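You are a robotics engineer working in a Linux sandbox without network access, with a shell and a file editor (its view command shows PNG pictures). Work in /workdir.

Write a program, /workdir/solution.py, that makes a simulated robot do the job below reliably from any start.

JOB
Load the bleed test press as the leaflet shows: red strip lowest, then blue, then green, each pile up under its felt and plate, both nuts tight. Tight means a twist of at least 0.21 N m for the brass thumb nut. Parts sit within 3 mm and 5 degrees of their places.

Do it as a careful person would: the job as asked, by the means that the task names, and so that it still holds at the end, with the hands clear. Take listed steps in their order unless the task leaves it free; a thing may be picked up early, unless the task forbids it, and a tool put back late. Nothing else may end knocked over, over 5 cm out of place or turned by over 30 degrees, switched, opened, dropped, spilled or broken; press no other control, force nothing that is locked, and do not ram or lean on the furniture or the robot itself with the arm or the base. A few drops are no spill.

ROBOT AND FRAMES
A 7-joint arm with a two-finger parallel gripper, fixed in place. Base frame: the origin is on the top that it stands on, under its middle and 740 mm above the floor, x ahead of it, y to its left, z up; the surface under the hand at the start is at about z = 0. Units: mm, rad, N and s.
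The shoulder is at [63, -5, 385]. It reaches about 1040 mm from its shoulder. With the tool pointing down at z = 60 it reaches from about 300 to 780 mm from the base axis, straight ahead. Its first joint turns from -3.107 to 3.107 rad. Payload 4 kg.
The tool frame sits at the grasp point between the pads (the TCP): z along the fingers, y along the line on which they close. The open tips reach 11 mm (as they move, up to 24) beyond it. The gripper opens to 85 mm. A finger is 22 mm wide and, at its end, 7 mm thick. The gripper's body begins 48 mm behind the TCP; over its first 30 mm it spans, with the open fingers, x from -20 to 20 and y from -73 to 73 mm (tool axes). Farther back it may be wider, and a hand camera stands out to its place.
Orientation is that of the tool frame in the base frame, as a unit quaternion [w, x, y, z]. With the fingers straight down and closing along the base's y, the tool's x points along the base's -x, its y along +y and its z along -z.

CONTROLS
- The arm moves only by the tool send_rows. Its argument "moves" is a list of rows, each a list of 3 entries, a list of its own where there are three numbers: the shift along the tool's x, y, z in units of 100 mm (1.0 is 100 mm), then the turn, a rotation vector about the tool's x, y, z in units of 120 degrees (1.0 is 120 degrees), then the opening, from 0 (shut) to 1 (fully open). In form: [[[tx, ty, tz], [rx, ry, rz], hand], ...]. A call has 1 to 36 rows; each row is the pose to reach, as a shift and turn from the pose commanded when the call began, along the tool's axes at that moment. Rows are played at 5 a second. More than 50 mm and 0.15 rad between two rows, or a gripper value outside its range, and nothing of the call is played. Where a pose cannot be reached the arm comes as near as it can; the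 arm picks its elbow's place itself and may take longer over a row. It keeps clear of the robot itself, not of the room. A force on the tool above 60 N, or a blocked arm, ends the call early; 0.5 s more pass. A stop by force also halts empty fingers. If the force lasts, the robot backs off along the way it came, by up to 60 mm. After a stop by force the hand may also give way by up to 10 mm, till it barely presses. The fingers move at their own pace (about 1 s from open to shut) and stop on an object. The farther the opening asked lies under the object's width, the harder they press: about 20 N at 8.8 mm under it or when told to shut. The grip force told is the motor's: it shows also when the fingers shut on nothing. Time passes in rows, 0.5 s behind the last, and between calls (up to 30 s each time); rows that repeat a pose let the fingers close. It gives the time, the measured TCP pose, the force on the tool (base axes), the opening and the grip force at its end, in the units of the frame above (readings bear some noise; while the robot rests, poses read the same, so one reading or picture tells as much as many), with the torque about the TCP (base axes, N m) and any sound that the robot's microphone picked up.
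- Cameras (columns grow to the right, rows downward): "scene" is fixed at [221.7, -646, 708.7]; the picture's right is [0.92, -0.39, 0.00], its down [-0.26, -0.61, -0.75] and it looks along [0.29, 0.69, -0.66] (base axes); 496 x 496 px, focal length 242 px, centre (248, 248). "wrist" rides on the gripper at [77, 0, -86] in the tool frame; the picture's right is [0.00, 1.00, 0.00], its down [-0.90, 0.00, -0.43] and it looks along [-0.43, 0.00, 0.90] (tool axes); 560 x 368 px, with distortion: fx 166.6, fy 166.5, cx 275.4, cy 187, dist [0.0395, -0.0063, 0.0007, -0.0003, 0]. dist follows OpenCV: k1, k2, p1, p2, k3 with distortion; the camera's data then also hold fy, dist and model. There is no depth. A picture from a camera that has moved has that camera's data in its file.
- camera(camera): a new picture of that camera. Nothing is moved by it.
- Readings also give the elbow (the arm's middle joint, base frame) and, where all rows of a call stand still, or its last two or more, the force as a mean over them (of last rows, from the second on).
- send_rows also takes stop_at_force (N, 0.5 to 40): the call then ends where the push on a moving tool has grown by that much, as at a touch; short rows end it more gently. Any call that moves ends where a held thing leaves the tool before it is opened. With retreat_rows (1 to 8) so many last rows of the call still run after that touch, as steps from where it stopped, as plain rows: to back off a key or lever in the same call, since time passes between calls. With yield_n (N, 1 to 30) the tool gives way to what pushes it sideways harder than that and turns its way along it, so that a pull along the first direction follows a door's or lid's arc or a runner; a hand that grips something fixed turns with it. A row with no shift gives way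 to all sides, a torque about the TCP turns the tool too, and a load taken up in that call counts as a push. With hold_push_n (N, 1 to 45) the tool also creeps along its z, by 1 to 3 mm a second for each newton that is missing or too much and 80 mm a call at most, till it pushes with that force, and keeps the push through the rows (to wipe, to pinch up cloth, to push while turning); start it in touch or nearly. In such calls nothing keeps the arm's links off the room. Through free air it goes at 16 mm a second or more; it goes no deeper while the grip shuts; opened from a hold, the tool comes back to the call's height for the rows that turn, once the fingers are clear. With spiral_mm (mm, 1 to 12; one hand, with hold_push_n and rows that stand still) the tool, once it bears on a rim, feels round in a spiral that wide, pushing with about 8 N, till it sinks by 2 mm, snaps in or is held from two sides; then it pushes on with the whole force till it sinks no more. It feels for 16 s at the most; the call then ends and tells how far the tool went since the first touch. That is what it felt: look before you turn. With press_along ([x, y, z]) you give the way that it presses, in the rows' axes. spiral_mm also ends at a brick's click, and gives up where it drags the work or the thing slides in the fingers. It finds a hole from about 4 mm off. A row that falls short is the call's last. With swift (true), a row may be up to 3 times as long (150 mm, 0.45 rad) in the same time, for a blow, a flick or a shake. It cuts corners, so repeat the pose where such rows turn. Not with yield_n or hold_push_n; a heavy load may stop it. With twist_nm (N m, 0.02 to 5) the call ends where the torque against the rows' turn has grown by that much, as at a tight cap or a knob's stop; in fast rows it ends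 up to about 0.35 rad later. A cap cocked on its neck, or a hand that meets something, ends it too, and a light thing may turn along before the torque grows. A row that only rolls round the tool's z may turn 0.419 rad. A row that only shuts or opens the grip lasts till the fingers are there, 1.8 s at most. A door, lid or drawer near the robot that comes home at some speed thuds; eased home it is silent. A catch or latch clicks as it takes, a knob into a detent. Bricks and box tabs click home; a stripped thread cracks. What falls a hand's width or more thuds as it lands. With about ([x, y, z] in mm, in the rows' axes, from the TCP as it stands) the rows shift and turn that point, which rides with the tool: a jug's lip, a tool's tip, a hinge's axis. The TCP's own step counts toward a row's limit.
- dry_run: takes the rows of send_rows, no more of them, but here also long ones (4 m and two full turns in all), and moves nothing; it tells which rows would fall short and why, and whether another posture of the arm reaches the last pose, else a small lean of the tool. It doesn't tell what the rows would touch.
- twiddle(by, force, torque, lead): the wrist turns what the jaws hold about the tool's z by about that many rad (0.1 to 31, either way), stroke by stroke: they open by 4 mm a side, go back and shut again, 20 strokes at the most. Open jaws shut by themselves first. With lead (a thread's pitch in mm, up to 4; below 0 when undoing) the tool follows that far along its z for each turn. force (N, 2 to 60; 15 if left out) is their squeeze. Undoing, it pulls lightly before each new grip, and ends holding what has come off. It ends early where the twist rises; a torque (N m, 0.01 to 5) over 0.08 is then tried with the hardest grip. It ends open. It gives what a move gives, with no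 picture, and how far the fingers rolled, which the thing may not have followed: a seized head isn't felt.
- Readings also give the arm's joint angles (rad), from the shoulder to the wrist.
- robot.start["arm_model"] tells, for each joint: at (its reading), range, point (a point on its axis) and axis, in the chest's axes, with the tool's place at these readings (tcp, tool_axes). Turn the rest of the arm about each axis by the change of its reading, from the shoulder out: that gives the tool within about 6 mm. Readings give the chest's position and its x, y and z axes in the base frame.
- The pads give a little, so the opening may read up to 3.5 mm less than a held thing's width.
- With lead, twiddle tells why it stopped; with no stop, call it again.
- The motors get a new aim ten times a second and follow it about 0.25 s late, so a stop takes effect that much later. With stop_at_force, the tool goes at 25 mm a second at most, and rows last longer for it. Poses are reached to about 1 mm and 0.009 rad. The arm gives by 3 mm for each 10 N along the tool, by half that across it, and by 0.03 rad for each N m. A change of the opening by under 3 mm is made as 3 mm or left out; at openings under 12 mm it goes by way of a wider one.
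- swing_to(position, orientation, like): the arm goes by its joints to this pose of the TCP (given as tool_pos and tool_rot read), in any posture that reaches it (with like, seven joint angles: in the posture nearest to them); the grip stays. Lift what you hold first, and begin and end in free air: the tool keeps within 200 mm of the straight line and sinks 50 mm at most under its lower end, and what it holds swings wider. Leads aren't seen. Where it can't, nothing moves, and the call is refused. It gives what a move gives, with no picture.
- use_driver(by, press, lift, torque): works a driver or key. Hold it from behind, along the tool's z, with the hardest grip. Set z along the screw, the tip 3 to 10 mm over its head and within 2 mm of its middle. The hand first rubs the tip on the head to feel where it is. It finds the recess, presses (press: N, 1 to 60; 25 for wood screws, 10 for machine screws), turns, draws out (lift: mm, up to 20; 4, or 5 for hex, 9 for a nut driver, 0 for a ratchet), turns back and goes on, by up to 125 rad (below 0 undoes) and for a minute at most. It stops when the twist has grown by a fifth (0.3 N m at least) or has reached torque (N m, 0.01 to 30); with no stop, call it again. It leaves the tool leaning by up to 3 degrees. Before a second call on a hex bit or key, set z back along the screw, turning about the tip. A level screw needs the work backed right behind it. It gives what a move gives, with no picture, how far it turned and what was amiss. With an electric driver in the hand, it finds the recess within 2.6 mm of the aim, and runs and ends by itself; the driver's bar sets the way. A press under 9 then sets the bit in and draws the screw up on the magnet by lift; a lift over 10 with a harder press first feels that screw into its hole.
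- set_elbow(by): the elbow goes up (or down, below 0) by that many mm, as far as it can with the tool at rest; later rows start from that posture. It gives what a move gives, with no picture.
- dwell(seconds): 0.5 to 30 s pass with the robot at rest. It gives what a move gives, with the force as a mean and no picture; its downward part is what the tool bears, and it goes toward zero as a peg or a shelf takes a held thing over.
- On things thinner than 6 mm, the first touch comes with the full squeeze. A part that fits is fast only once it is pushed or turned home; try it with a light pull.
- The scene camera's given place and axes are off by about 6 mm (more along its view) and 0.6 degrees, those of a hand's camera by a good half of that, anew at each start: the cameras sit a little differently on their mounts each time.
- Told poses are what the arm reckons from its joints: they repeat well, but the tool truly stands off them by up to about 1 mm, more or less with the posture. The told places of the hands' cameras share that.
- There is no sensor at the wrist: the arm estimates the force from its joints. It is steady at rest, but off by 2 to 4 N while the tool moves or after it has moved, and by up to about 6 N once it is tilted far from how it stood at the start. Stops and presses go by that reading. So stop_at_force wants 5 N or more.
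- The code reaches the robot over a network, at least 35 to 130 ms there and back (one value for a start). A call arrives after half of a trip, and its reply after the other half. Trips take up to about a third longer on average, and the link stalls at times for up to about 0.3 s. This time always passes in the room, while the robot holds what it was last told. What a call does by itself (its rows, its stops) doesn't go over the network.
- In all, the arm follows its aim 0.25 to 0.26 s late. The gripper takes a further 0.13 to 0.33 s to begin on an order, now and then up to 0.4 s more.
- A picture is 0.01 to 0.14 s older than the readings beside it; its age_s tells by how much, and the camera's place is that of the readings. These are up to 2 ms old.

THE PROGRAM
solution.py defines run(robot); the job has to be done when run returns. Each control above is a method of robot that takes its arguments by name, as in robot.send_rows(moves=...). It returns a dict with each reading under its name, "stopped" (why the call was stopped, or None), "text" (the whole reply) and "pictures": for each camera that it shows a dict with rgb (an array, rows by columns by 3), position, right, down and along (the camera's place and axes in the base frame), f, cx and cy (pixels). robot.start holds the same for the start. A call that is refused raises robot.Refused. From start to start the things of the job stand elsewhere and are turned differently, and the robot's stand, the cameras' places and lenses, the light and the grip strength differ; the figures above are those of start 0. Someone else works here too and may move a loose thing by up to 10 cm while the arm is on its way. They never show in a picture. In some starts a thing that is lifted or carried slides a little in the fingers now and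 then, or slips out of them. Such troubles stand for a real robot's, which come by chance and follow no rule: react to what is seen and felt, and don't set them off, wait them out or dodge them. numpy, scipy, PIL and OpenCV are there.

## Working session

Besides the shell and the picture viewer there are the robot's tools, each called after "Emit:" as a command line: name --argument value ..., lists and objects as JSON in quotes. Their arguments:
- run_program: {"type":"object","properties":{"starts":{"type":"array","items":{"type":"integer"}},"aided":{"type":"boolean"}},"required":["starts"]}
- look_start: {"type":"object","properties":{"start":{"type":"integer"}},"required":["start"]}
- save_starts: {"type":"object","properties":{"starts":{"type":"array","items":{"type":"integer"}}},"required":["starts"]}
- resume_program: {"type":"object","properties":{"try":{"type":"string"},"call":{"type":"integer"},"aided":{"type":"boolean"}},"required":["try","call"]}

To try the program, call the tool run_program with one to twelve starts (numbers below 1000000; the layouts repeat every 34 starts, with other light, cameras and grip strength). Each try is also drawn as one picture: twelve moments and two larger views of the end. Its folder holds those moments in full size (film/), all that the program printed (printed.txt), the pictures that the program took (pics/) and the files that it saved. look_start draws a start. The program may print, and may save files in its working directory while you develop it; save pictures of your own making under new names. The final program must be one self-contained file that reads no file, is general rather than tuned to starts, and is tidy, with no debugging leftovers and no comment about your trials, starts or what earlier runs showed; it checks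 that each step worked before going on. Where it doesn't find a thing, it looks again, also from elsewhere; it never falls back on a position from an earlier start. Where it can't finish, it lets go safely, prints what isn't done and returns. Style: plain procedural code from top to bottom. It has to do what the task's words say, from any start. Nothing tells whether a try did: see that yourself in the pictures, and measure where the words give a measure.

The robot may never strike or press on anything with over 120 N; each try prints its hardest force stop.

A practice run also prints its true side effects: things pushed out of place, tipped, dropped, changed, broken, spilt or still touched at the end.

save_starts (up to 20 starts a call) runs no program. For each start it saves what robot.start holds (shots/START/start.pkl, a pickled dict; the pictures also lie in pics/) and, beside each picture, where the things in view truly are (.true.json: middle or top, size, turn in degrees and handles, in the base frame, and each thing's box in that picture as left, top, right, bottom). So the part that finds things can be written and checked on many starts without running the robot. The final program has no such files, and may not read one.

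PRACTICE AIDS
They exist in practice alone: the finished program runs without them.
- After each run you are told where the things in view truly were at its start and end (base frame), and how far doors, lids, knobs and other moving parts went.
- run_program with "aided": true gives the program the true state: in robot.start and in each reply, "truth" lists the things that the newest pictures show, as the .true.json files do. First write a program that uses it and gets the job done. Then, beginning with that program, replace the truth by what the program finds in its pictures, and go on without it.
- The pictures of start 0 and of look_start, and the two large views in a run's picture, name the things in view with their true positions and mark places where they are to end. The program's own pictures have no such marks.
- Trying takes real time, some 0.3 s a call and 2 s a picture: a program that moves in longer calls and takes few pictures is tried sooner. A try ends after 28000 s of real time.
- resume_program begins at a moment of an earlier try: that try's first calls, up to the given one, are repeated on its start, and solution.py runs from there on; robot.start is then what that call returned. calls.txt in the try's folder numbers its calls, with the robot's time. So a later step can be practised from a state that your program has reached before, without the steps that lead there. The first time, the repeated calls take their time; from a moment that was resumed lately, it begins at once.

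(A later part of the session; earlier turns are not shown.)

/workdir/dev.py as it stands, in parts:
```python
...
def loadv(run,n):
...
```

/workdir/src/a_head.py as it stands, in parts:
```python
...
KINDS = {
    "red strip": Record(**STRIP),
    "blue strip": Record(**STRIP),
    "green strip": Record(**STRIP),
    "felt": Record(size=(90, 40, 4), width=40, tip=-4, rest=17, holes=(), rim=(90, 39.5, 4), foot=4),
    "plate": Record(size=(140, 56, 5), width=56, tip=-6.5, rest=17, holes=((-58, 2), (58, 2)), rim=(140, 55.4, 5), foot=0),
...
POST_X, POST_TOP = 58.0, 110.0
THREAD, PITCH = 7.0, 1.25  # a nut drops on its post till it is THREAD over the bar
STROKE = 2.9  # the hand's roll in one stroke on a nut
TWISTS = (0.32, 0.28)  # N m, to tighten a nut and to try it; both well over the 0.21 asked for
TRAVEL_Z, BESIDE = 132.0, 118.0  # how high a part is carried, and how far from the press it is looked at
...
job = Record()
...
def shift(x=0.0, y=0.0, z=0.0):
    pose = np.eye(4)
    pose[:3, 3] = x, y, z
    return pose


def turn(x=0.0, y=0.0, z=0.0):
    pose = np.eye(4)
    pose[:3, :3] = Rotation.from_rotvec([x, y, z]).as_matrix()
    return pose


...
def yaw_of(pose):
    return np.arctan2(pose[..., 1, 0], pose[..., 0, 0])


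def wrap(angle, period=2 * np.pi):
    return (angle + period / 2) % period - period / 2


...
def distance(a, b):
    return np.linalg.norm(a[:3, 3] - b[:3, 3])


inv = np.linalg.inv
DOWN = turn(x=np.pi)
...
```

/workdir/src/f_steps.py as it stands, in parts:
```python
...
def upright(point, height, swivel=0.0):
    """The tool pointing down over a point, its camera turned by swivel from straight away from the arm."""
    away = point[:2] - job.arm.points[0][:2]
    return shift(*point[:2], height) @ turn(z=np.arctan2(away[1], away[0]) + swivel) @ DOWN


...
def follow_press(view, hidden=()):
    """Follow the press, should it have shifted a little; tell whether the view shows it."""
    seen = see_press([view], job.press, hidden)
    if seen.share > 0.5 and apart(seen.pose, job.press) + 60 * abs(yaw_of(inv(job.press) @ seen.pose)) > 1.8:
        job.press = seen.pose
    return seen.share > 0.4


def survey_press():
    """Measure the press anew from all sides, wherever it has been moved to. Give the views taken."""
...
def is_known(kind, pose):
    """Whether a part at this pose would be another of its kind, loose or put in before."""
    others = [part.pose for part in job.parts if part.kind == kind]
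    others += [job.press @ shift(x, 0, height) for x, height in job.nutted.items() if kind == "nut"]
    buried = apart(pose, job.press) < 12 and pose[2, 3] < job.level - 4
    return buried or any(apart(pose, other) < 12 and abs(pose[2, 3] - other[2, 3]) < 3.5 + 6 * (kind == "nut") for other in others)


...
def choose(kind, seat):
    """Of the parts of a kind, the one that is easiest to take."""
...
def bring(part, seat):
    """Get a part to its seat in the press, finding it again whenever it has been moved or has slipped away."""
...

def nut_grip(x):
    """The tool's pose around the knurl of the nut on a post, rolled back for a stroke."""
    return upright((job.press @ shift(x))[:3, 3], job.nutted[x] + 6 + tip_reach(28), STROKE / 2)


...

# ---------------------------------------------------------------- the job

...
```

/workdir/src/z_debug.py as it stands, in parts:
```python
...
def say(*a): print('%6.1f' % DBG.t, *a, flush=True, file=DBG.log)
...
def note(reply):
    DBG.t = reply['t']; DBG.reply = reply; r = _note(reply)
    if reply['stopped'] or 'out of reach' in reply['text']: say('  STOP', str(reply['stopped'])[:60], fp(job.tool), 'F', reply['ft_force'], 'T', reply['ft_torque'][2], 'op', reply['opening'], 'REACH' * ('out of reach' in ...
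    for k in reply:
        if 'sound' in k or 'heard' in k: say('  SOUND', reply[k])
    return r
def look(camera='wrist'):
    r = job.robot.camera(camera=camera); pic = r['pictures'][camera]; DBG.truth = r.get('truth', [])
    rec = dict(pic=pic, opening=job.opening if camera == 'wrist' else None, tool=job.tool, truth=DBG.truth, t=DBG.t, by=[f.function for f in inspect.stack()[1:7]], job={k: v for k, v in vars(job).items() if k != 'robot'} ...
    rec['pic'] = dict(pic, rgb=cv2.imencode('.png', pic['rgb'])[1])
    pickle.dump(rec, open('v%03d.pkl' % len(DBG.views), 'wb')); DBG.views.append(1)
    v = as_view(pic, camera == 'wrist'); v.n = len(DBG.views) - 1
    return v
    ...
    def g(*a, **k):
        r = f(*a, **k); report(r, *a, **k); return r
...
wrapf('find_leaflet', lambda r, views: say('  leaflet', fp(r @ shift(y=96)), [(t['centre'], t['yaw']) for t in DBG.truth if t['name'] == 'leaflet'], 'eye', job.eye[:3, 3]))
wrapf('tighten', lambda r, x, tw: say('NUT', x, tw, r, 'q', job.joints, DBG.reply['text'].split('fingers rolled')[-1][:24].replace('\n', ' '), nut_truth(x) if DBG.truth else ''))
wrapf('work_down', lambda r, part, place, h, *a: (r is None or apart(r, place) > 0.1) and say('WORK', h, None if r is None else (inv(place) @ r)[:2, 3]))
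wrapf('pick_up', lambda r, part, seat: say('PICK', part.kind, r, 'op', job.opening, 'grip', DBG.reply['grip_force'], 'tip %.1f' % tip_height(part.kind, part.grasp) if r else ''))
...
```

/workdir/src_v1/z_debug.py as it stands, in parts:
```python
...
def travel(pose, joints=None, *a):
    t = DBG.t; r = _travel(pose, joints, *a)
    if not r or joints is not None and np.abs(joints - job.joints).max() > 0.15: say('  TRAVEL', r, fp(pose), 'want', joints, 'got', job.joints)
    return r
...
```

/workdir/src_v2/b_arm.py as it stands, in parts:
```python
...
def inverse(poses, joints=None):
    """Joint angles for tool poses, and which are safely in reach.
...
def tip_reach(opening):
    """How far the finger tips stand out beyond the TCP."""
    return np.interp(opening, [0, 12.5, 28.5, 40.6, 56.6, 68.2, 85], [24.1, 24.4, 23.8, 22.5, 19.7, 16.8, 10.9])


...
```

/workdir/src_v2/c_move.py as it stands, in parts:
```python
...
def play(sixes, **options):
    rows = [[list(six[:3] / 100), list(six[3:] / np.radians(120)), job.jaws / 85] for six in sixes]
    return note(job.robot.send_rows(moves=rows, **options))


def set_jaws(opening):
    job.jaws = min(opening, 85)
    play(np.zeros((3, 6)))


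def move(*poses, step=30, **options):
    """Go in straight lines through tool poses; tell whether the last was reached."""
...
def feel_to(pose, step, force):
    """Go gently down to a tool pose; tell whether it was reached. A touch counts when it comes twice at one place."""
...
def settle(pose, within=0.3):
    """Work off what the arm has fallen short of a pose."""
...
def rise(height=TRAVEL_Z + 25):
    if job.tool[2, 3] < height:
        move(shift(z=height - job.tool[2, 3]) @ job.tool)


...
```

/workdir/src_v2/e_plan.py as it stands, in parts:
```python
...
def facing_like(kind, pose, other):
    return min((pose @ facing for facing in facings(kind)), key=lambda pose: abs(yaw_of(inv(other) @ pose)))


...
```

```bash
cd /workdir; cat runs/024_start11/log.txt | grep -v "STOP\|follow_press" | sed 's/the twist at the wrist rose to the torque asked for/ASKED/; s/ q \[.*//' | cut -c1-200
```

```text
 725.2 reach (372.7 249.7 118.5 y46.0 t0.1) th -46 F [0.7, -2.1, -0.2] T -0.09 op 38.1
 865.3 ([(96.0, -63.0)], [0.0])
 873.4 reach (488.2 249.7 118.6 y46.1 t0.3) th -46 F [1.5, -1.7, -1.7] T -0.12 op 38.5
 881.4 TW 58.0 1.5 0.26 40: 1.501 strokes: 2 (488.3 249.2 118.0 y-40.2 t0.2) th 40 F [1.0, -1.5, -0.6] T -0.05 op 42.0
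 881.4       ([(96.0, -125.0)], [0.0])
 893.1 TW 58.0 1.5 0.26 40: 1.501 strokes: 2 (487.8 249.6 118.4 y-39.7 t0.2) th 40 F [-0.1, -1.6, -1.2] T -0.02 op 41.6
 893.1       ([(96.0, 149.0)], [0.0])
 906.5 reach (372.8 249.9 118.6 y45.6 t0.2) th -46 F [-0.3, -0.9, -0.7] T -0.02 op 37.6
 914.2 TW -58.0 1.5 0.26 40: 1.501 strokes: 2 (372.3 249.6 118.4 y-40.2 t0.1) th 40 F [0.5, -1.2, -0.4] T -0.03 op 41.6
 914.2       ([(96.0, -148.0)], [0.0])
 925.9 TW -58.0 1.5 0.26 40: 1.501 strokes: 2 (371.8 250.0 118.1 y-39.9 t0.1) th 40 F [0.0, -1.5, -1.4] T -0.17 op 41.6
 925.9       ([(96.0, 126.0)], [0.0])
 939.1 reach (488.2 249.8 118.4 y46.2 t0.3) th -46 F [0.0, -1.1, -2.0] T 0.08 op 38.5
 957.1 TW 58.0 1.5 0.26 40: 1.152 strokes: 2 stopped: ASKED (487.7 249.6 118.6 y26.3 t0.2) th -26 F [0.2, -1.4, -1.4] T -0.17 op 41.6
 957.1       ([(96.0, 101.0)], [0.0])
 968.3 reach (371.9 249.5 118.7 y45.9 t0.2) th -46 F [0.1, -2.3, -1.4] T -0.12 op 38.5
 986.4 TW -58.0 1.5 0.26 40: 1.501 strokes: 3 (371.5 250.0 119.0 y-53.9 t0.3) th 54 F [0.7, -1.4, -1.2] T -0.1 op 41.6
 986.4       ([(95.0, 87.0)], [0.0])
1003.2 TW -58.0 1.5 0.26 40: 0.035 strokes: 2 stopped: ASKED (371.9 250.0 117.8 y39.5 t0.1) th -39 F [1.1, -0.8, -0.9] T 0.02 op 41.6
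1003.2       ([(95.0, 87.0)], [0.0])
1012.8 reach (488.0 249.8 118.6 y45.8 t0.1) th -46 F [0.3, -2.1, -0.8] T -0.03 op 38.5
1026.7 TW 58.0 1.5 0.26 40: 0.384 strokes: 2 stopped: ASKED (487.8 249.6 118.2 y22.8 t0.2) th -23 F [0.6, -1.4, -1.9] T -0.08 op 42.5
1026.7       ([(96.0, 97.0)], [0.0])
1038.7 reach (371.5 249.8 118.7 y45.6 t0.3) th -46 F [0.8, -2.1, -1.3] T -0.08 op 38.5
1051.2 TW -58.0 1.5 0.26 40: 0.035 strokes: 2 stopped: ASKED (371.6 249.8 118.7 y39.9 t0.3) th -40 F [1.4, -2.4, -1.7] T 0.01 op 41.6
1051.2       ([(95.0, 87.0)], [0.0])
1061.3 reach (488.1 249.9 118.3 y45.8 t0.1) th -46 F [0.6, -1.4, -0.9] T -0.06 op 38.5
1069.1 TW 58.0 1.0 0.26 40: 0.995 strokes: 1 (488.5 249.2 117.9 y-11.5 t0.3) th 12 F [0.0, -1.4, -1.1] T -0.06 op 41.6
1069.1       ([(96.0, 88.0)], [0.0])
1084.6 TW 58.0 1.0 0.26 40: 0.035 strokes: 2 stopped: ASKED (488.6 250.2 118.3 y38.5 t0.4) th -38 F [0.3, -1.9, -1.1] T 0.0 op 41.6
1084.6       ([(96.0, 87.0)], [0.0])
1099.8 TW 58.0 1.0 0.26 60: 0.035 strokes: 2 stopped: ASKED (488.4 250.0 118.2 y41.1 t0.1) th -41 F [0.0, -1.6, -1.8] T -0.04 op 41.6
1099.8       ([(96.0, 87.0)], [0.0])
1114.3 TW 58.0 1.0 0.26 60: 0.035 strokes: 2 stopped: ASKED (488.0 249.6 118.1 y38.0 t0.2) th -38 F [-1.0, -0.8, -0.8] T -0.06 op 41.6
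1114.3       ([(96.0, 86.0)], [0.0])
1127.9 TW 58.0 1.0 0.26 20: 0.035 strokes: 2 stopped: ASKED (488.0 249.6 118.0 y39.2 t0.2) th -39 F [1.4, 0.1, -0.8] T -0.04 op 41.6
1127.9       ([(96.0, 86.0)], [0.0])
1141.2 TW 58.0 1.0 0.26 10: 0.035 strokes: 2 stopped: ASKED (488.0 249.6 117.9 y38.9 t0.2) th -39 F [0.8, -1.4, -1.9] T 0.02 op 41.6
1141.2       ([(96.0, 86.0)], [0.0])
1159.8 TW 58.0 1.0 0.3 60: 0.995 strokes: 2 (488.2 249.4 117.9 y-15.9 t0.4) th 16 F [-0.3, -0.8, -0.7] T -0.11 op 41.6
1159.8       ([(95.0, 85.0)], [0.0])
1176.4 TW 58.0 1.0 0.3 60: 0.175 strokes: 2 stopped: ASKED (488.2 249.8 118.1 y36.0 t0.2) th -36 F [0.0, -1.9, -1.1] T -0.09 op 41.6
1176.4       ([(95.0, 85.0)], [0.0])
1185.6 TW 58.0 1.0 0.35 60: 0.995 strokes: 1 (487.9 249.6 117.8 y-11.6 t0.3) th 12 F [0.3, -1.2, -1.4] T -0.05 op 42.0
1185.6       ([(95.0, 84.0)], [0.0])
1196.3 TW 58.0 1.0 0.4 60: 0.995 strokes: 1 (488.5 249.5 118.3 y-11.3 t0.5) th 11 F [-0.4, -1.6, -1.1] T -0.05 op 42.0
1196.3       ([(95.0, 84.0)], [0.0])
1212.3 TW 58.0 1.0 0.26 40: 0.017 strokes: 2 stopped: ASKED (488.3 249.9 118.1 y36.7 t0.6) th -37 F [-0.1, -1.7, -1.7] T -0.03 op 41.6
1212.3       ([(95.0, 84.0)], [0.0])
1226.4 TW 58.0 1.0 0.26 40: 0.035 strokes: 2 stopped: ASKED (488.3 249.9 118.0 y37.8 t0.3) th -38 F [-0.2, -0.9, -1.6] T -0.15 op 41.6
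1226.4       ([(95.0, 84.0)], [0.0])
1234.5 reach (372.1 249.7 118.1 y45.7 t0.1) th -46 F [-0.8, -1.2, 0.4] T -0.09 op 38.5
1247.2 TW -58.0 1.0 0.26 40: 0.035 strokes: 2 stopped: ASKED (371.8 250.0 118.0 y41.3 t0.4) th -41 F [0.0, -0.7, -1.1] T -0.02 op 41.6
1247.2       ([(95.0, 87.0)], [0.0])
1261.0 TW -58.0 1.0 0.26 40: 0.017 strokes: 2 stopped: ASKED (371.8 249.9 118.0 y40.1 t0.2) th -40 F [-0.7, -1.3, -1.2] T 0.0 op 41.6
1261.0       ([(95.0, 87.0)], [0.0])
1275.5 TW -58.0 1.0 0.26 60: 0.035 strokes: 2 stopped: ASKED (372.4 250.3 117.8 y39.9 t0.2) th -40 F [-1.1, -2.3, -1.4] T -0.02 op 41.6
1275.5       ([(95.0, 87.0)], [0.0])
1292.9 TW -58.0 1.0 0.26 60: 0.035 strokes: 2 stopped: ASKED (372.1 249.8 117.8 y40.0 t0.5) th -40 F [-0.3, -1.9, -1.5] T -0.07 op 41.6
1292.9       ([(95.0, 87.0)], [0.0])
1306.4 TW -58.0 1.0 0.26 20: 0.035 strokes: 2 stopped: ASKED (372.3 250.2 118.7 y41.0 t0.2) th -41 F [0.0, -0.7, -0.6] T -0.02 op 41.6
1306.4       ([(95.0, 87.0)], [0.0])
1319.7 TW -58.0 1.0 0.26 10: 0.035 strokes: 2 stopped: ASKED (371.7 249.7 118.7 y39.6 t0.1) th -40 F [-1.0, -1.1, -2.0] T -0.01 op 41.6
1319.7       ([(95.0, 87.0)], [0.0])
1334.4 TW -58.0 1.0 0.3 60: 0.017 strokes: 2 stopped: ASKED (371.6 249.4 118.8 y40.2 t0.2) th -40 F [0.0, -1.6, -1.0] T -0.19 op 41.6
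1334.4       ([(95.0, 87.0)], [0.0])
1349.1 TW -58.0 1.0 0.3 60: 0.017 strokes: 2 stopped: ASKED (371.9 250.0 118.2 y40.1 t0.1) th -40 F [-0.1, -1.4, -0.9] T -0.08 op 41.6
1349.1       ([(95.0, 87.0)], [0.0])
1367.6 TW -58.0 1.0 0.35 60: 0.995 strokes: 2 (372.3 249.9 118.0 y-17.4 t0.2) th 17 F [-0.4, -1.3, -0.9] T -0.06 op 41.6
1367.6       ([(95.0, 86.0)], [0.0])
1387.5 TW -58.0 1.0 0.4 60: 0.995 strokes: 2 (371.5 249.8 118.3 y-10.3 t0.3) th 10 F [-0.4, -2.2, -1.5] T -0.07 op 42.0
1387.5       ([(95.0, 85.0)], [0.0])
1402.6 TW -58.0 1.0 0.26 40: 0.035 strokes: 2 stopped: ASKED (371.9 250.1 118.0 y39.0 t0.2) th -39 F [-0.6, -2.0, -1.5] T -0.1 op 41.6
1402.6       ([(95.0, 85.0)], [0.0])
1416.7 TW -58.0 1.0 0.26 40: 0.017 strokes: 2 stopped: ASKED (371.8 249.9 118.1 y36.0 t0.2) th -36 F [-0.4, -1.3, -1.6] T -0.12 op 41.6
1416.7       ([(95.0, 85.0)], [0.0])
```

```bash
cd /workdir; cp -r src src_v3; python3 - <<'E'
s=open('src/f_steps.py').read()
a=s.index('def nut_grip(x)'); b=s.index('# ---------------------------------------------------------------- the job')
s=s[:a]+'''def nut_hold(x):
    """The tool's pose around the nut on a post, in the press's frame. A stroke from there keeps the fingers clear of the bar's rib."""
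    side = facing_like("press", job.press, upright((job.press @ shift(x))[:3, 3], 0))
    return shift(x, 0, job.level + 6.5 + tip_reach(28)) @ inv(job.press) @ side @ turn(z=STROKE / 2) @ DOWN


def roll(angle, lead=0.0, wait=0):
    """Roll the tool about its own axis, following a thread's lead, after so many rows at rest."""
    angles = np.r_[np.zeros(wait), np.linspace(0, angle, int(abs(angle) / 0.3) + 2)[1:]]
    play([np.array([0, 0, lead * angle / (2 * np.pi), 0, 0, angle]) for angle in angles])


def grip_nut(x):
    """Shut the fingers on the nut on a post. Unless they are around it already, look first where the press stands."""
    hold = job.nutted[x]
    for attempt in range(4):
        if attempt:
            survey_press()
        if distance(job.tool, job.press @ hold) > 3:
            rise()
            set_jaws(38)
            seen = travel(job.press @ shift(z=40) @ hold) and (follow_press(look()) or attempt > 0)
            if not (seen and feel_to(job.press @ hold, 4, 8)):
                continue
        settle(job.press @ hold, 0.8)
        set_jaws(0)
        if abs(job.opening - KINDS["nut"].width) < 4 and distance(job.tool, job.press @ hold) < 3:
            return
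        set_jaws(38)
    raise RuntimeError("a nut could not be gripped on its post")


def run_down(x):
    """Turn a nut down its post, stroke by stroke, till it is close over the bar."""
    for _ in range(int(THREAD / PITCH * 2 * np.pi / STROKE)):
        grip_nut(x)
        roll(STROKE, PITCH)
        job.jaws = 38
        roll(-STROKE, wait=2)


def tighten(x, twist):
    """Give a nut a few strokes with a hard grip; tell whether it has come to stand a twist."""
    for _ in range(3):
        grip_nut(x)
        reply = job.robot.twiddle(by=1.0, force=20, torque=twist, lead=PITCH)
        note(reply)
        job.jaws = 38
        move(job.press @ job.nutted[x])
        if "torque asked" in (reply["stopped"] or ""):
            return True
    return False


def fasten_nuts():
    """Put both nuts on, run them down and tighten them by turns, so that the bar stays level."""
    posts = (POST_X, -POST_X)
    for x in posts:
        seat = shift(x, 0, job.level + THREAD)
        bring(choose("nut", seat), seat)
        job.nutted[x] = nut_hold(x)
    for x in posts:
        run_down(x)
    for twist, rounds in TWISTS:
        tight = any(all([tighten(x, twist) for x in posts]) for _ in range(rounds))
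    if not tight:
        raise RuntimeError("the nuts did not come tight")


'''+s[b:]
s=s.replace('''    others += [job.press @ shift(x, 0, height) for x, height in job.nutted.items() if kind == "nut"]''','''    others += [job.press @ shift(x, 0, job.level + THREAD) for x in job.nutted if kind == "nut"]''')
open('src/f_steps.py','w').write(s)
s=open('src/a_head.py').read()
s=s.replace('''STROKE = 2.9  # the hand's roll in one stroke on a nut
TWISTS = (0.32, 0.28)  # N m, to tighten a nut and to try it; both well over the 0.21 asked for''','''STROKE = 1.59  # the hand's roll in one stroke on a nut
# The twists (N m) that seat the nuts, tighten them and prove them, each with the most rounds that it is given.
TWISTS = ((0.26, 12), (0.33, 1), (0.26, 3))''')
open('src/a_head.py','w').write(s)
s=open('src/z_debug.py').read()
s=s.replace("DBG.reply['text'].split('fingers rolled')[-1][:24].replace('\\n', ' '), ","")
s=s.replace("    for k in reply:\n        if 'sound'","    if 'fingers rolled' in reply['text']: say('  TW', reply['text'].split('fingers rolled')[-1][:22].replace('\\n', ' '), 'ASKED' * ('torque asked' in (reply['stopped'] or '')), 'th %.0f' % np.degrees(wrap(yaw_of(job.press) - yaw_of(job.tool), np.pi)))\n    for k in reply:\n        if 'sound'")
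s=s.replace("    if reply['stopped'] or 'out of reach'","    if reply['stopped'] and 'torque asked' not in reply['stopped'] or 'out of reach'")
open('src/z_debug.py','w').write(s)
E
python3 - <<'E'
from dev import *
print(int(THREAD / PITCH * 2 * np.pi / STROKE))
for run,n in (((21,11),66),((21,12),66),((21,8),60),((21,13),60),((21,4),60)):
    loadv(run,n)
    for x in (58.,-58.):
        h=nut_hold(x); g=job.press@h; j,ok=inverse(g[None]); print(run,x,h[:3,3],np.degrees(yaw_of(h)).round(),np.degrees(yaw_of(job.press)).round(),j,ok)
E
grep -h "PICK" runs/021_*/log.txt | grep "nut True" | cut -c1-60
```

```text
22
(21, 11) 58.0 [ 58.    -0.   118.32] 46.0 0.0 [[ 0.53  0.8   0.    1.68 -0.    0.66  0.27]] [ True]
(21, 11) -58.0 [-58.    -0.   118.32] 46.0 0.0 [[ 0.67  0.68 -0.    2.02  0.    0.44  0.12]] [ True]
(21, 12) 58.0 [ 58.    -0.   118.32] -134.0 135.0 [[-1.4   0.83  0.    1.62 -0.    0.69  1.41]] [ True]
(21, 12) -58.0 [-58.    -0.   118.32] -134.0 135.0 [[-1.29  1.    0.    1.19 -0.    0.95  1.3 ]] [ True]
(21, 8) 58.0 [ 58.    -0.   103.32] 46.0 0.0 [[ 0.45  0.96  0.    1.36 -0.    0.83  0.35]] [ True]
(21, 8) -58.0 [-58.    -0.   103.32] 46.0 0.0 [[ 0.55  0.8   0.    1.76 -0.    0.57  0.24]] [ True]
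(21, 13) 58.0 [58.    0.   83.32] 46.0 45.0 [[ 0.41  0.99  0.    1.36 -0.    0.79  1.17]] [ True]
(21, 13) -58.0 [-58.     0.    83.32] 46.0 45.0 [[ 0.32  0.84  0.    1.79 -0.    0.52  1.26]] [ True]
(21, 4) 58.0 [ 58.     0.   118.32] 46.0 90.0 [[ 1.29  0.82  0.    1.63 -0.    0.69  1.08]] [ True]
(21, 4) -58.0 [-58.     0.   118.32] 46.0 90.0 [[ 1.21  0.68 -0.    2.02  0.    0.44  1.16]] [ True]
 532.1 PICK nut True op 26.7 grip 41.8 tip 2.7
 684.5 PICK nut True op 27.5 grip 36.3 tip 3.1
 530.3 PICK nut True op 27.9 grip 21.5 tip 2.7
 694.0 PICK nut True op 27.9 grip 21.4 tip 2.5
 587.6 PICK nut True op 27.3 grip 32.0 tip 3.0
 742.9 PICK nut True op 27.6 grip 28.0 tip 3.0
 734.8 PICK nut True op 27.2 grip 22.0 tip 3.0
 924.7 PICK nut True op 28.1 grip 24.2 tip 3.2
 448.3 PICK nut True op 28.1 grip 36.9 tip 3.6
 607.4 PICK nut True op 27.8 grip 35.5 tip 2.7
 582.5 PICK nut True op 26.8 grip 24.5 tip 3.5
 742.1 PICK nut True op 27.2 grip 20.9 tip 3.4
 527.6 PICK nut True op 27.2 grip 34.2 tip 3.0
 688.6 PICK nut True op 27.6 grip 31.1 tip 2.4
 553.4 PICK nut True op 26.7 grip 34.4 tip 3.1
 721.0 PICK nut True op 28.1 grip 31.6 tip 3.5
 627.0 PICK nut True op 27.4 grip 33.7 tip 3.3
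 788.6 PICK nut True op 28.1 grip 29.3 tip 2.8
 632.8 PICK nut True op 26.8 grip 30.2 tip 2.8
 840.1 PICK nut True op 27.6 grip 25.7 tip 3.0
 474.0 PICK nut True op 27.4 grip 44.1 tip 2.9
 657.7 PICK nut True op 27.7 grip 39.0 tip 2.6
 627.4 PICK nut True op 27.6 grip 27.7 tip 2.5
 808.0 PICK nut True op 26.8 grip 28.8 tip 2.7
```

```bash
cd /workdir; for s in 2 4 5 6 8; do echo "=== $s"; grep -n -B6 -A3 "FOUND\|ASKEW" runs/021_start$s/log.txt | grep -v "search_near\|PLAN" | cut -d- -f2- | cut -c1-190; done
```

```text
=== 2
 343.6 SURVEY (430.6 249.8 0.0 y-0.0 t0.0) err[0.6 -0.2 z0.0 y-0.0] tilt 0
0.8 -0.6 z-2.2 y0.2] tilt 0
 372.4   fit locate green strip v 43 (598.2 144.7 15.3 y155.5 t1.7) s0.83 m0.83 err[0.1 -1.0 z-2.2 y0.5] tilt 0
=== 4
 472.0   fit survey_press press v 49 (199.9 430.7 0.0 y90.1 t0.0) s1.00 m1.00 err[0.7 0.1 z0.0 y0.1] tilt 0
 472.0 SURVEY (199.9 430.7 0.0 y90.1 t0.0) err[0.7 0.1 z0.0 y0.1] tilt 0
139: 490.6 FOUND bar (33.3 596.7 0.1 y84.2 t0.7) err[0.6 0.6 z0.1 y0.2] tilt 0
 503.5   fit locate bar v 54 (33.0 596.5 0.1 y84.0 t0.7) s0.96 m0.96 err[0.4 0.9 z0.1 y0.0] tilt 0
=== 5
 135.0 SURVEY (445.4 162.9 0.0 y45.0 t0.0) err[0.2 -0.4 z0.0 y-0.0] tilt 0
0.1 0.3 z-0.1 y-0.2] tilt 0
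 151.5   fit locate red strip v 18 (445.0 164.2 18.5 y44.7 t4.6) s0.62 m0.62 err[0.1 1.2 z-0.0 y-0.3] tilt 0
-
 211.2 SURVEY (445.2 163.0 0.0 y44.9 t0.0) err[0.2 -0.2 z0.0 y-0.1] tilt 0
1.2 y0.1] tilt 0
 241.7   fit locate red strip v 28 (549.3 310.0 16.3 y50.3 t4.0) s0.94 m0.94 err[0.4 0.2 z-1.2 y0.3] tilt 0
=== 6
 223.2   fit measure_hold blue strip v 24 (432.1 -219.7 134.4 y-0.2 t0.5) s1.00 m1.00 err[0.1 -1.7 z0.9 y-0.2] tilt 1
 223.2   fit measure_hold blue strip v 24 (429.7 -219.5 132.2 y-0.2 t0.2) s0.83 m0.83 err[-2.3 -1.6 z-1.3 y-0.2] tilt 1
 223.2   hold (429.7 -219.6 132.2 y-0.2 t0.2) err[-2.3 -1.6 z-1.3 y-0.2] tilt 1 tip -1.2 op 40.0
 223.2   fit follow_press press v 24 (430.6 -101.9 0.0 y0.0 t0.0) s1.00 m1.00 err[0.6 -1.9 z0.0 y0.0] tilt 0
 234.6 PUT blue strip True
 234.6   fit lies_right blue strip v 25 (433.2 -101.4 38.0 y0.0 t0.0) s1.00 m1.00 err[0.2 -1.4 z0.5 y0.0] tilt 0
66: 234.6 ASKEW blue strip
 260.2   fit survey_press press v 29 (430.7 -101.5 0.0 y-0.0 t0.0) s0.92 m0.92 err[0.7 -1.5 z0.0 y-0.0] tilt 0
 260.2 SURVEY (430.7 -101.5 0.0 y-0.0 t0.0) err[0.7 -1.5 z0.0 y-0.0] tilt 0
-
100.8 37.1 y-0.1 t7.5) err[0.2 -1.5 z-0.4 y-0.1] tilt 0
 278.2   fit locate blue strip v 30 (432.9 -100.3 37.2 y0.0 t7.5) s0.92 m0.92 err[-0.1 -1.1 z-0.4 y0.0] tilt 0
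-
 330.3   fit survey_press press v 35 (430.6 -97.9 0.0 y-0.1 t0.0) s0.97 m0.97 err[0.6 -0.9 z0.0 y-0.1] tilt 0
 330.3 SURVEY (430.6 -97.9 0.0 y-0.1 t0.0) err[0.6 -0.9 z0.0 y-0.1] tilt 0
1.5 -0.1 z2.9 y0.4] tilt 0
 360.3   fit locate blue strip v 40 (649.8 10.3 20.7 y171.8 t8.2) s0.75 m0.75 err[-2.0 1.1 z3.1 y0.8] tilt 0
=== 8
 446.8 SURVEY (520.5 250.5 0.0 y0.0 t0.0) err[0.5 0.5 z0.0 y0.0] tilt 0
0.1 t3.7) err[0.5 1.0 z1.7 y-0.1] tilt 0
 463.8   fit askew_top felt v 47 (520.6 251.0 69.0 y-0.6 t0.0) s0.97 m0.97 err[0.6 0.0 z1.0 y-0.6] tilt 0
 478.6   fit locate plate v 52 (520.5 368.6 2.2 y0.0 t3.7) s0.72 m0.72 err[1.5 0.6 z1.7 y0.0] tilt 0
-
 516.2 SURVEY (520.5 250.4 0.0 y0.2 t0.0) err[0.5 0.4 z0.0 y0.2] tilt 0
0.3 -0.4 z1.3 y-0.2] tilt 0
 533.2   fit askew_top felt v 57 (520.7 251.0 69.0 y-0.5 t0.0) s0.94 m0.94 err[0.7 0.0 z1.0 y-0.5] tilt 0
 545.9   fit locate plate v 62 (523.0 363.5 1.8 y179.1 t1.9) s0.82 m0.82 err[-0.9 -0.5 z1.3 y0.1] tilt 0
```

```bash
cd /workdir; f(){ awk -v a=$2 -v b=$3 '$1>=a && $1<=b' runs/021_start$1/log.txt | grep -v "search_near\|spot" | cut -c1-175; }; echo 5; f 5 95 262; echo 6; f 6 215 385
```

```text
5
 101.6 PICK red strip True op 39.9 grip 29.6 tip -1.1
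 103.7   fit measure_hold red strip v 13 (528.7 79.8 133.0 y45.0 t1.0) s1.00 m1.00 err[0.3 0.7 z0.5 y0.0] tilt 1
 103.7   fit measure_hold red strip v 13 (528.5 79.6 132.5 y45.1 t0.2) s1.00 m1.00 err[0.1 0.7 z0.0 y0.1] tilt 1
 103.7   hold (528.5 79.6 132.5 y45.1 t0.2) err[0.1 0.8 z0.0 y0.1] tilt 1 tip -1.1 op 39.9
 103.7   fit follow_press press v 13 (445.6 163.0 0.0 y44.8 t0.0) s1.00 m1.00 err[0.5 -0.4 z0.0 y-0.2] tilt 0
 109.3   STOP stopped in row 12: the held thing left the tool; the command (445.8 163.8 83.1 y44.8 t0.2) F [0.4, 0.2, 1.6] T 0.14 op 30.4  ['feel_to', 'lower_between_posts']
 109.3 PUT red strip False
 135.0   fit survey_press press v 17 (445.4 162.9 0.0 y45.0 t0.0) s0.84 m0.84 err[0.2 -0.4 z0.0 y-0.0] tilt 0
 135.0 SURVEY (445.4 162.9 0.0 y45.0 t0.0) err[0.2 -0.4 z0.0 y-0.0] tilt 0
 135.0 FOUND red strip (445.4 163.5 18.4 y44.8 t4.6) err[-0.1 0.3 z-0.1 y-0.2] tilt 0
 141.0 PLAN red strip cost 20 lean -0 along 0 side 0 (445.4 163.5 18.4 y44.8 t4.6)
 151.5   fit locate red strip v 18 (445.0 164.2 18.5 y44.7 t4.6) s0.62 m0.62 err[0.1 1.2 z-0.0 y-0.3] tilt 0
 151.5 PLAN red strip cost 20 lean -0 along 0 side 0 (445.0 164.2 18.5 y44.7 t4.6)
 156.3   fit locate red strip v 19 (445.1 164.0 18.4 y44.4 t4.6) s0.73 m0.73 err[0.1 0.9 z-0.1 y-0.6] tilt 0
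 161.0   STOP stopped in row 13: the force on the tool changed by as much  (446.1 161.7 40.1 y44.1 t4.4) F [-0.9, 2.0, 2.4] T 0.07 op 55.9  ['feel_to', 'pick_up']
 169.9 PICK red strip False op 40.3 grip 31.0 
 180.5   STOP stopped in row 11: the force on the tool changed by as much  (549.0 309.9 42.7 y50.6 t0.1) F [-0.9, -0.4, 1.2] T 0.02 op 40.3  ['feel_to', 'let_go']
 183.0   STOP stopped in row 4: the force on the tool changed by as much a (549.6 310.8 42.7 y50.6 t0.1) F [-1.1, 0.3, 1.6] T 0.06 op 40.3  ['feel_to', 'let_go']
 211.2   fit survey_press press v 23 (445.2 163.0 0.0 y44.9 t0.0) s0.93 m0.93 err[0.2 -0.2 z0.0 y-0.1] tilt 0
 211.2 SURVEY (445.2 163.0 0.0 y44.9 t0.0) err[0.2 -0.2 z0.0 y-0.1] tilt 0
 229.3 FOUND red strip (549.0 310.6 16.3 y50.1 t4.0) err[0.6 0.8 z-1.2 y0.1] tilt 0
 234.7 PLAN red strip cost 9 lean -0 along 0 side 0 (549.0 310.6 16.3 y50.1 t4.0)
 241.7   fit locate red strip v 28 (549.3 310.0 16.3 y50.3 t4.0) s0.94 m0.94 err[0.4 0.2 z-1.2 y0.3] tilt 0
 241.7 PLAN red strip cost 9 lean -0 along 0 side 0 (549.3 310.0 16.3 y50.3 t4.0)
 244.9   fit locate red strip v 29 (548.6 309.6 16.3 y50.8 t4.0) s0.50 m0.50 err[-0.3 0.5 z-1.2 y0.8] tilt 0
 256.3 PICK red strip True op 40.3 grip 30.4 tip -1.4
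 258.3   fit measure_hold red strip v 30 (529.2 81.2 133.8 y45.0 t4.0) s1.00 m1.00 err[0.8 0.4 z0.3 y0.0] tilt 4
 258.3   fit measure_hold red strip v 30 (528.9 80.3 132.5 y45.1 t0.2) s0.75 m0.75 err[0.1 0.2 z-1.0 y0.1] tilt 4
 258.3   hold (529.5 80.9 133.8 y44.9 t2.5) err[0.8 0.2 z0.3 y-0.1] tilt 4 tip -3.0 op 40.3
 258.3   fit follow_press press v 30 (445.1 163.1 0.0 y45.0 t0.0) s0.98 m0.98 err[0.1 -0.0 z0.0 y-0.0] tilt 0
6
 220.3 PICK blue strip True op 40.0 grip 27.6 tip -1.2
 223.2   fit measure_hold blue strip v 24 (432.1 -219.7 134.4 y-0.2 t0.5) s1.00 m1.00 err[0.1 -1.7 z0.9 y-0.2] tilt 1
 223.2   fit measure_hold blue strip v 24 (429.7 -219.5 132.2 y-0.2 t0.2) s0.83 m0.83 err[-2.3 -1.6 z-1.3 y-0.2] tilt 1
 223.2   hold (429.7 -219.6 132.2 y-0.2 t0.2) err[-2.3 -1.6 z-1.3 y-0.2] tilt 1 tip -1.2 op 40.0
 223.2   fit follow_press press v 24 (430.6 -101.9 0.0 y0.0 t0.0) s1.00 m1.00 err[0.6 -1.9 z0.0 y0.0] tilt 0
 234.6 PUT blue strip True
 234.6   fit lies_right blue strip v 25 (433.2 -101.4 38.0 y0.0 t0.0) s1.00 m1.00 err[0.2 -1.4 z0.5 y0.0] tilt 0
 234.6 ASKEW blue strip
 260.2   fit survey_press press v 29 (430.7 -101.5 0.0 y-0.0 t0.0) s0.92 m0.92 err[0.7 -1.5 z0.0 y-0.0] tilt 0
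 260.2 SURVEY (430.7 -101.5 0.0 y-0.0 t0.0) err[0.7 -1.5 z0.0 y-0.0] tilt 0
 260.2 FOUND blue strip (433.2 -100.8 37.1 y-0.1 t7.5) err[0.2 -1.5 z-0.4 y-0.1] tilt 0
 269.5 PLAN blue strip cost 1 lean -0 along 0 side 0 (433.2 -100.8 37.1 y-0.1 t7.5)
 278.2   fit locate blue strip v 30 (432.9 -100.3 37.2 y0.0 t7.5) s0.92 m0.92 err[-0.1 -1.1 z-0.4 y0.0] tilt 0
 278.2 PLAN blue strip cost 1 lean -0 along 0 side 0 (432.9 -100.3 37.2 y0.0 t7.5)
 280.6   fit locate blue strip v 31 (432.0 -100.7 37.1 y-0.1 t7.5) s0.67 m0.67 err[-1.0 -1.5 z-0.4 y-0.1] tilt 0
 289.4 PICK blue strip False op 40.8 grip 28.2 
 330.3   fit survey_press press v 35 (430.6 -97.9 0.0 y-0.1 t0.0) s0.97 m0.97 err[0.6 -0.9 z0.0 y-0.1] tilt 0
 330.3 SURVEY (430.6 -97.9 0.0 y-0.1 t0.0) err[0.6 -0.9 z0.0 y-0.1] tilt 0
 348.9 FOUND blue strip (649.5 11.6 20.5 y171.4 t8.2) err[-1.5 -0.1 z2.9 y0.4] tilt 0
 353.9 PLAN blue strip cost 0 lean -0 along 0 side 0 (649.5 11.6 20.5 y171.4 t8.2)
 360.3   fit locate blue strip v 40 (649.8 10.3 20.7 y171.8 t8.2) s0.75 m0.75 err[-2.0 1.1 z3.1 y0.8] tilt 0
 360.3 PLAN blue strip cost 0 lean -0 along 0 side 0 (649.8 10.3 20.7 y171.8 t8.2)
 362.8   fit locate blue strip v 41 (648.5 10.9 20.6 y172.0 t8.2) s0.56 m0.56 err[-0.6 0.7 z3.0 y1.0] tilt 0
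 373.3 PICK blue strip True op 40.8 grip 28.6 tip 1.4
 376.6   fit measure_hold blue strip v 42 (431.8 -215.4 131.2 y-0.4 t5.9) s1.00 m1.00 err[-0.2 -0.8 z1.6 y0.6] tilt 8
 376.6   fit measure_hold blue strip v 42 (432.2 -216.1 132.2 y-0.3 t0.2) s0.88 m0.88 err[0.2 -1.1 z2.7 y0.7] tilt 8
 376.6   hold (432.2 -216.1 132.2 y-0.2 t0.2) err[0.2 -1.1 z2.7 y0.8] tilt 8 tip 1.5 op 40.8
 376.6   fit follow_press press v 42 (430.8 -98.7 0.0 y-0.1 t0.0) s1.00 m1.00 err[0.8 -1.7 z0.0 y-0.1] tilt 0
```

```bash
cd /workdir; f(){ awk -v a=$2 -v b=$3 '$1>=a && $1<=b' runs/021_start$1/log.txt | grep -v "search_near\|spot\|PLAN\|locate" | cut -c1-175; }; echo 13; f 13 100 215; f 13 385 510; echo 8; f 8 415 570
```

```text
13
 103.4 PICK red strip True op 40.0 grip 23.7 tip -1.4
 105.7   fit measure_hold red strip v 13 (460.1 272.4 129.4 y45.0 t1.1) s1.00 m1.00 err[-0.2 -0.5 z-2.1 y-0.0] tilt 1
 105.7   fit measure_hold red strip v 13 (460.6 273.1 131.2 y44.9 t0.1) s0.50 m0.50 err[0.5 -0.4 z-0.3 y-0.1] tilt 1
 105.7   hold (460.0 272.5 129.4 y44.9 t1.0) err[-0.2 -0.3 z-2.1 y-0.1] tilt 1 tip 0.7 op 40.0
 105.7   fit follow_press press v 13 (545.2 190.4 0.0 y45.4 t0.0) s0.80 m0.80 err[-0.3 -0.5 z0.0 y0.4] tilt 0
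 121.4 PUT red strip True
 121.4   fit lies_right red strip v 14 (546.9 189.0 18.0 y45.2 t0.0) s0.77 m0.77 err[-0.1 -2.8 z-0.5 y0.2] tilt 0
 121.4 ASKEW red strip
 146.9   fit survey_press press v 18 (544.8 190.2 0.0 y45.0 t0.0) s0.68 m0.68 err[-0.7 -0.4 z0.0 y-0.0] tilt 0
 146.9 SURVEY (544.8 190.2 0.0 y45.0 t0.0) err[-0.7 -0.4 z0.0 y-0.0] tilt 0
 146.9 FOUND red strip (546.3 189.8 16.9 y45.4 t4.6) err[0.3 -2.2 z-1.7 y0.4] tilt 0
 170.9 PICK red strip False op 56.0 grip 0.0 
 196.1   fit survey_press press v 24 (544.8 190.4 0.0 y44.8 t0.0) s0.64 m0.64 err[-0.6 -0.2 z0.0 y-0.2] tilt 0
 196.1 SURVEY (544.8 190.4 0.0 y44.8 t0.0) err[-0.6 -0.2 z0.0 y-0.2] tilt 0
 196.1 FOUND red strip (545.9 190.1 17.0 y45.2 t7.2) err[-0.0 -2.2 z-1.6 y0.2] tilt 0
 386.0 PICK felt True op 40.0 grip 25.7 tip -4.2
 389.5   fit measure_hold felt v 42 (462.4 275.9 130.2 y44.6 t1.4) s0.83 m0.83 err[3.0 -0.3 z0.2 y-0.4] tilt 2
 389.5   fit measure_hold felt v 42 (465.7 279.0 131.9 y44.9 t0.2) s0.69 m0.69 err[7.5 -0.5 z1.9 y-0.1] tilt 2
 389.5   hold (465.6 279.0 131.9 y44.8 t0.2) err[7.5 -0.4 z1.9 y-0.2] tilt 2 tip -4.1 op 40.0
 389.5   fit follow_press press v 42 (544.6 191.8 0.0 y44.9 t0.0) s1.00 m1.00 err[0.3 0.9 z0.0 y-0.1] tilt 0
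 389.5   fit askew_top blue strip v 42 (545.0 191.7 38.0 y44.5 t0.0) s0.88 m0.88 err[0.5 0.5 z0.5 y-0.5] tilt 0
 403.6 PUT felt True
 403.6   fit lies_right felt v 43 (539.9 186.0 49.0 y44.4 t0.0) s1.00 m1.00 err[0.6 -0.7 z0.0 y-0.6] tilt 0
 403.6 ASKEW felt
 429.3   fit survey_press press v 47 (545.2 190.1 0.0 y45.0 t0.0) s0.94 m0.94 err[-0.5 -0.8 z0.0 y-0.0] tilt 0
 429.3 SURVEY (545.2 190.1 0.0 y45.0 t0.0) err[-0.5 -0.8 z0.0 y-0.0] tilt 0
 429.3 FOUND felt (539.5 185.6 48.3 y44.6 t2.1) err[0.1 -0.6 z-0.7 y-0.4] tilt 0
 461.9 PICK felt False op 56.0 grip 0.2 
 487.3   fit survey_press press v 53 (544.9 190.2 0.0 y44.9 t0.0) s0.94 m0.94 err[-0.7 -0.5 z0.0 y-0.1] tilt 0
 487.3 SURVEY (544.9 190.2 0.0 y44.9 t0.0) err[-0.7 -0.5 z0.0 y-0.1] tilt 0
 487.3 FOUND felt (540.6 186.4 48.0 y44.7 t1.6) err[0.1 -0.8 z-1.0 y-0.3] tilt 0
8
 419.1   STOP stopped in row 9: the force on the tool changed by as much a (493.2 368.5 23.0 y0.2 t35.7) F [-2.5, -0.4, 2.2] T 0.24 op 56.0  ['feel_to', 'let_go']
 421.4   STOP stopped in row 5: the force on the tool changed by as much a (493.1 368.7 23.0 y0.1 t35.7) F [-2.5, 0.6, 2.5] T 0.09 op 56.0  ['feel_to', 'let_go']
 446.8   fit survey_press press v 47 (520.5 250.5 0.0 y0.0 t0.0) s0.96 m0.89 err[0.5 0.5 z0.0 y0.0] tilt 0
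 446.8 SURVEY (520.5 250.5 0.0 y0.0 t0.0) err[0.5 0.5 z0.0 y0.0] tilt 0
 463.8 FOUND plate (519.6 369.0 2.2 y-0.1 t3.7) err[0.5 1.0 z1.7 y-0.1] tilt 0
 463.8   fit askew_top felt v 47 (520.6 251.0 69.0 y-0.6 t0.0) s0.97 m0.97 err[0.6 0.0 z1.0 y-0.6] tilt 0
 492.5 PICK plate False op 72.0 grip 0.0 
 516.2   fit survey_press press v 57 (520.5 250.4 0.0 y0.2 t0.0) s0.96 m0.96 err[0.5 0.4 z0.0 y0.2] tilt 0
 516.2 SURVEY (520.5 250.4 0.0 y0.2 t0.0) err[0.5 0.4 z0.0 y0.2] tilt 0
 533.2 FOUND plate (522.4 363.4 1.8 y178.8 t1.9) err[-0.3 -0.4 z1.3 y-0.2] tilt 0
 533.2   fit askew_top felt v 57 (520.7 251.0 69.0 y-0.5 t0.0) s0.94 m0.94 err[0.7 0.0 z1.0 y-0.5] tilt 0
 561.3 PICK plate True op 56.0 grip 31.0 tip -2.8
 562.3   fit measure_hold plate v 64 (518.3 368.2 128.7 y0.4 t2.5) s0.79 m0.79 err[0.4 0.1 z0.2 y0.4] tilt 2
 562.3   fit measure_hold plate v 64 (518.5 367.7 132.0 y-0.3 t0.0) s0.57 m0.57 err[0.5 -0.3 z3.5 y-0.3] tilt 2
 562.3   hold (518.3 367.9 128.7 y0.1 t2.2) err[0.4 -0.1 z0.2 y0.1] tilt 2 tip 0.5 op 56.0
 562.3   fit follow_press press v 64 (520.6 251.1 0.0 y-0.1 t0.0) s1.00 m1.00 err[0.6 1.1 z0.0 y-0.1] tilt 0
 562.3   fit askew_top felt v 64 (520.7 251.0 69.0 y-0.9 t0.0) s0.89 m0.89 err[0.7 0.1 z1.0 y-0.9] tilt 0
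```

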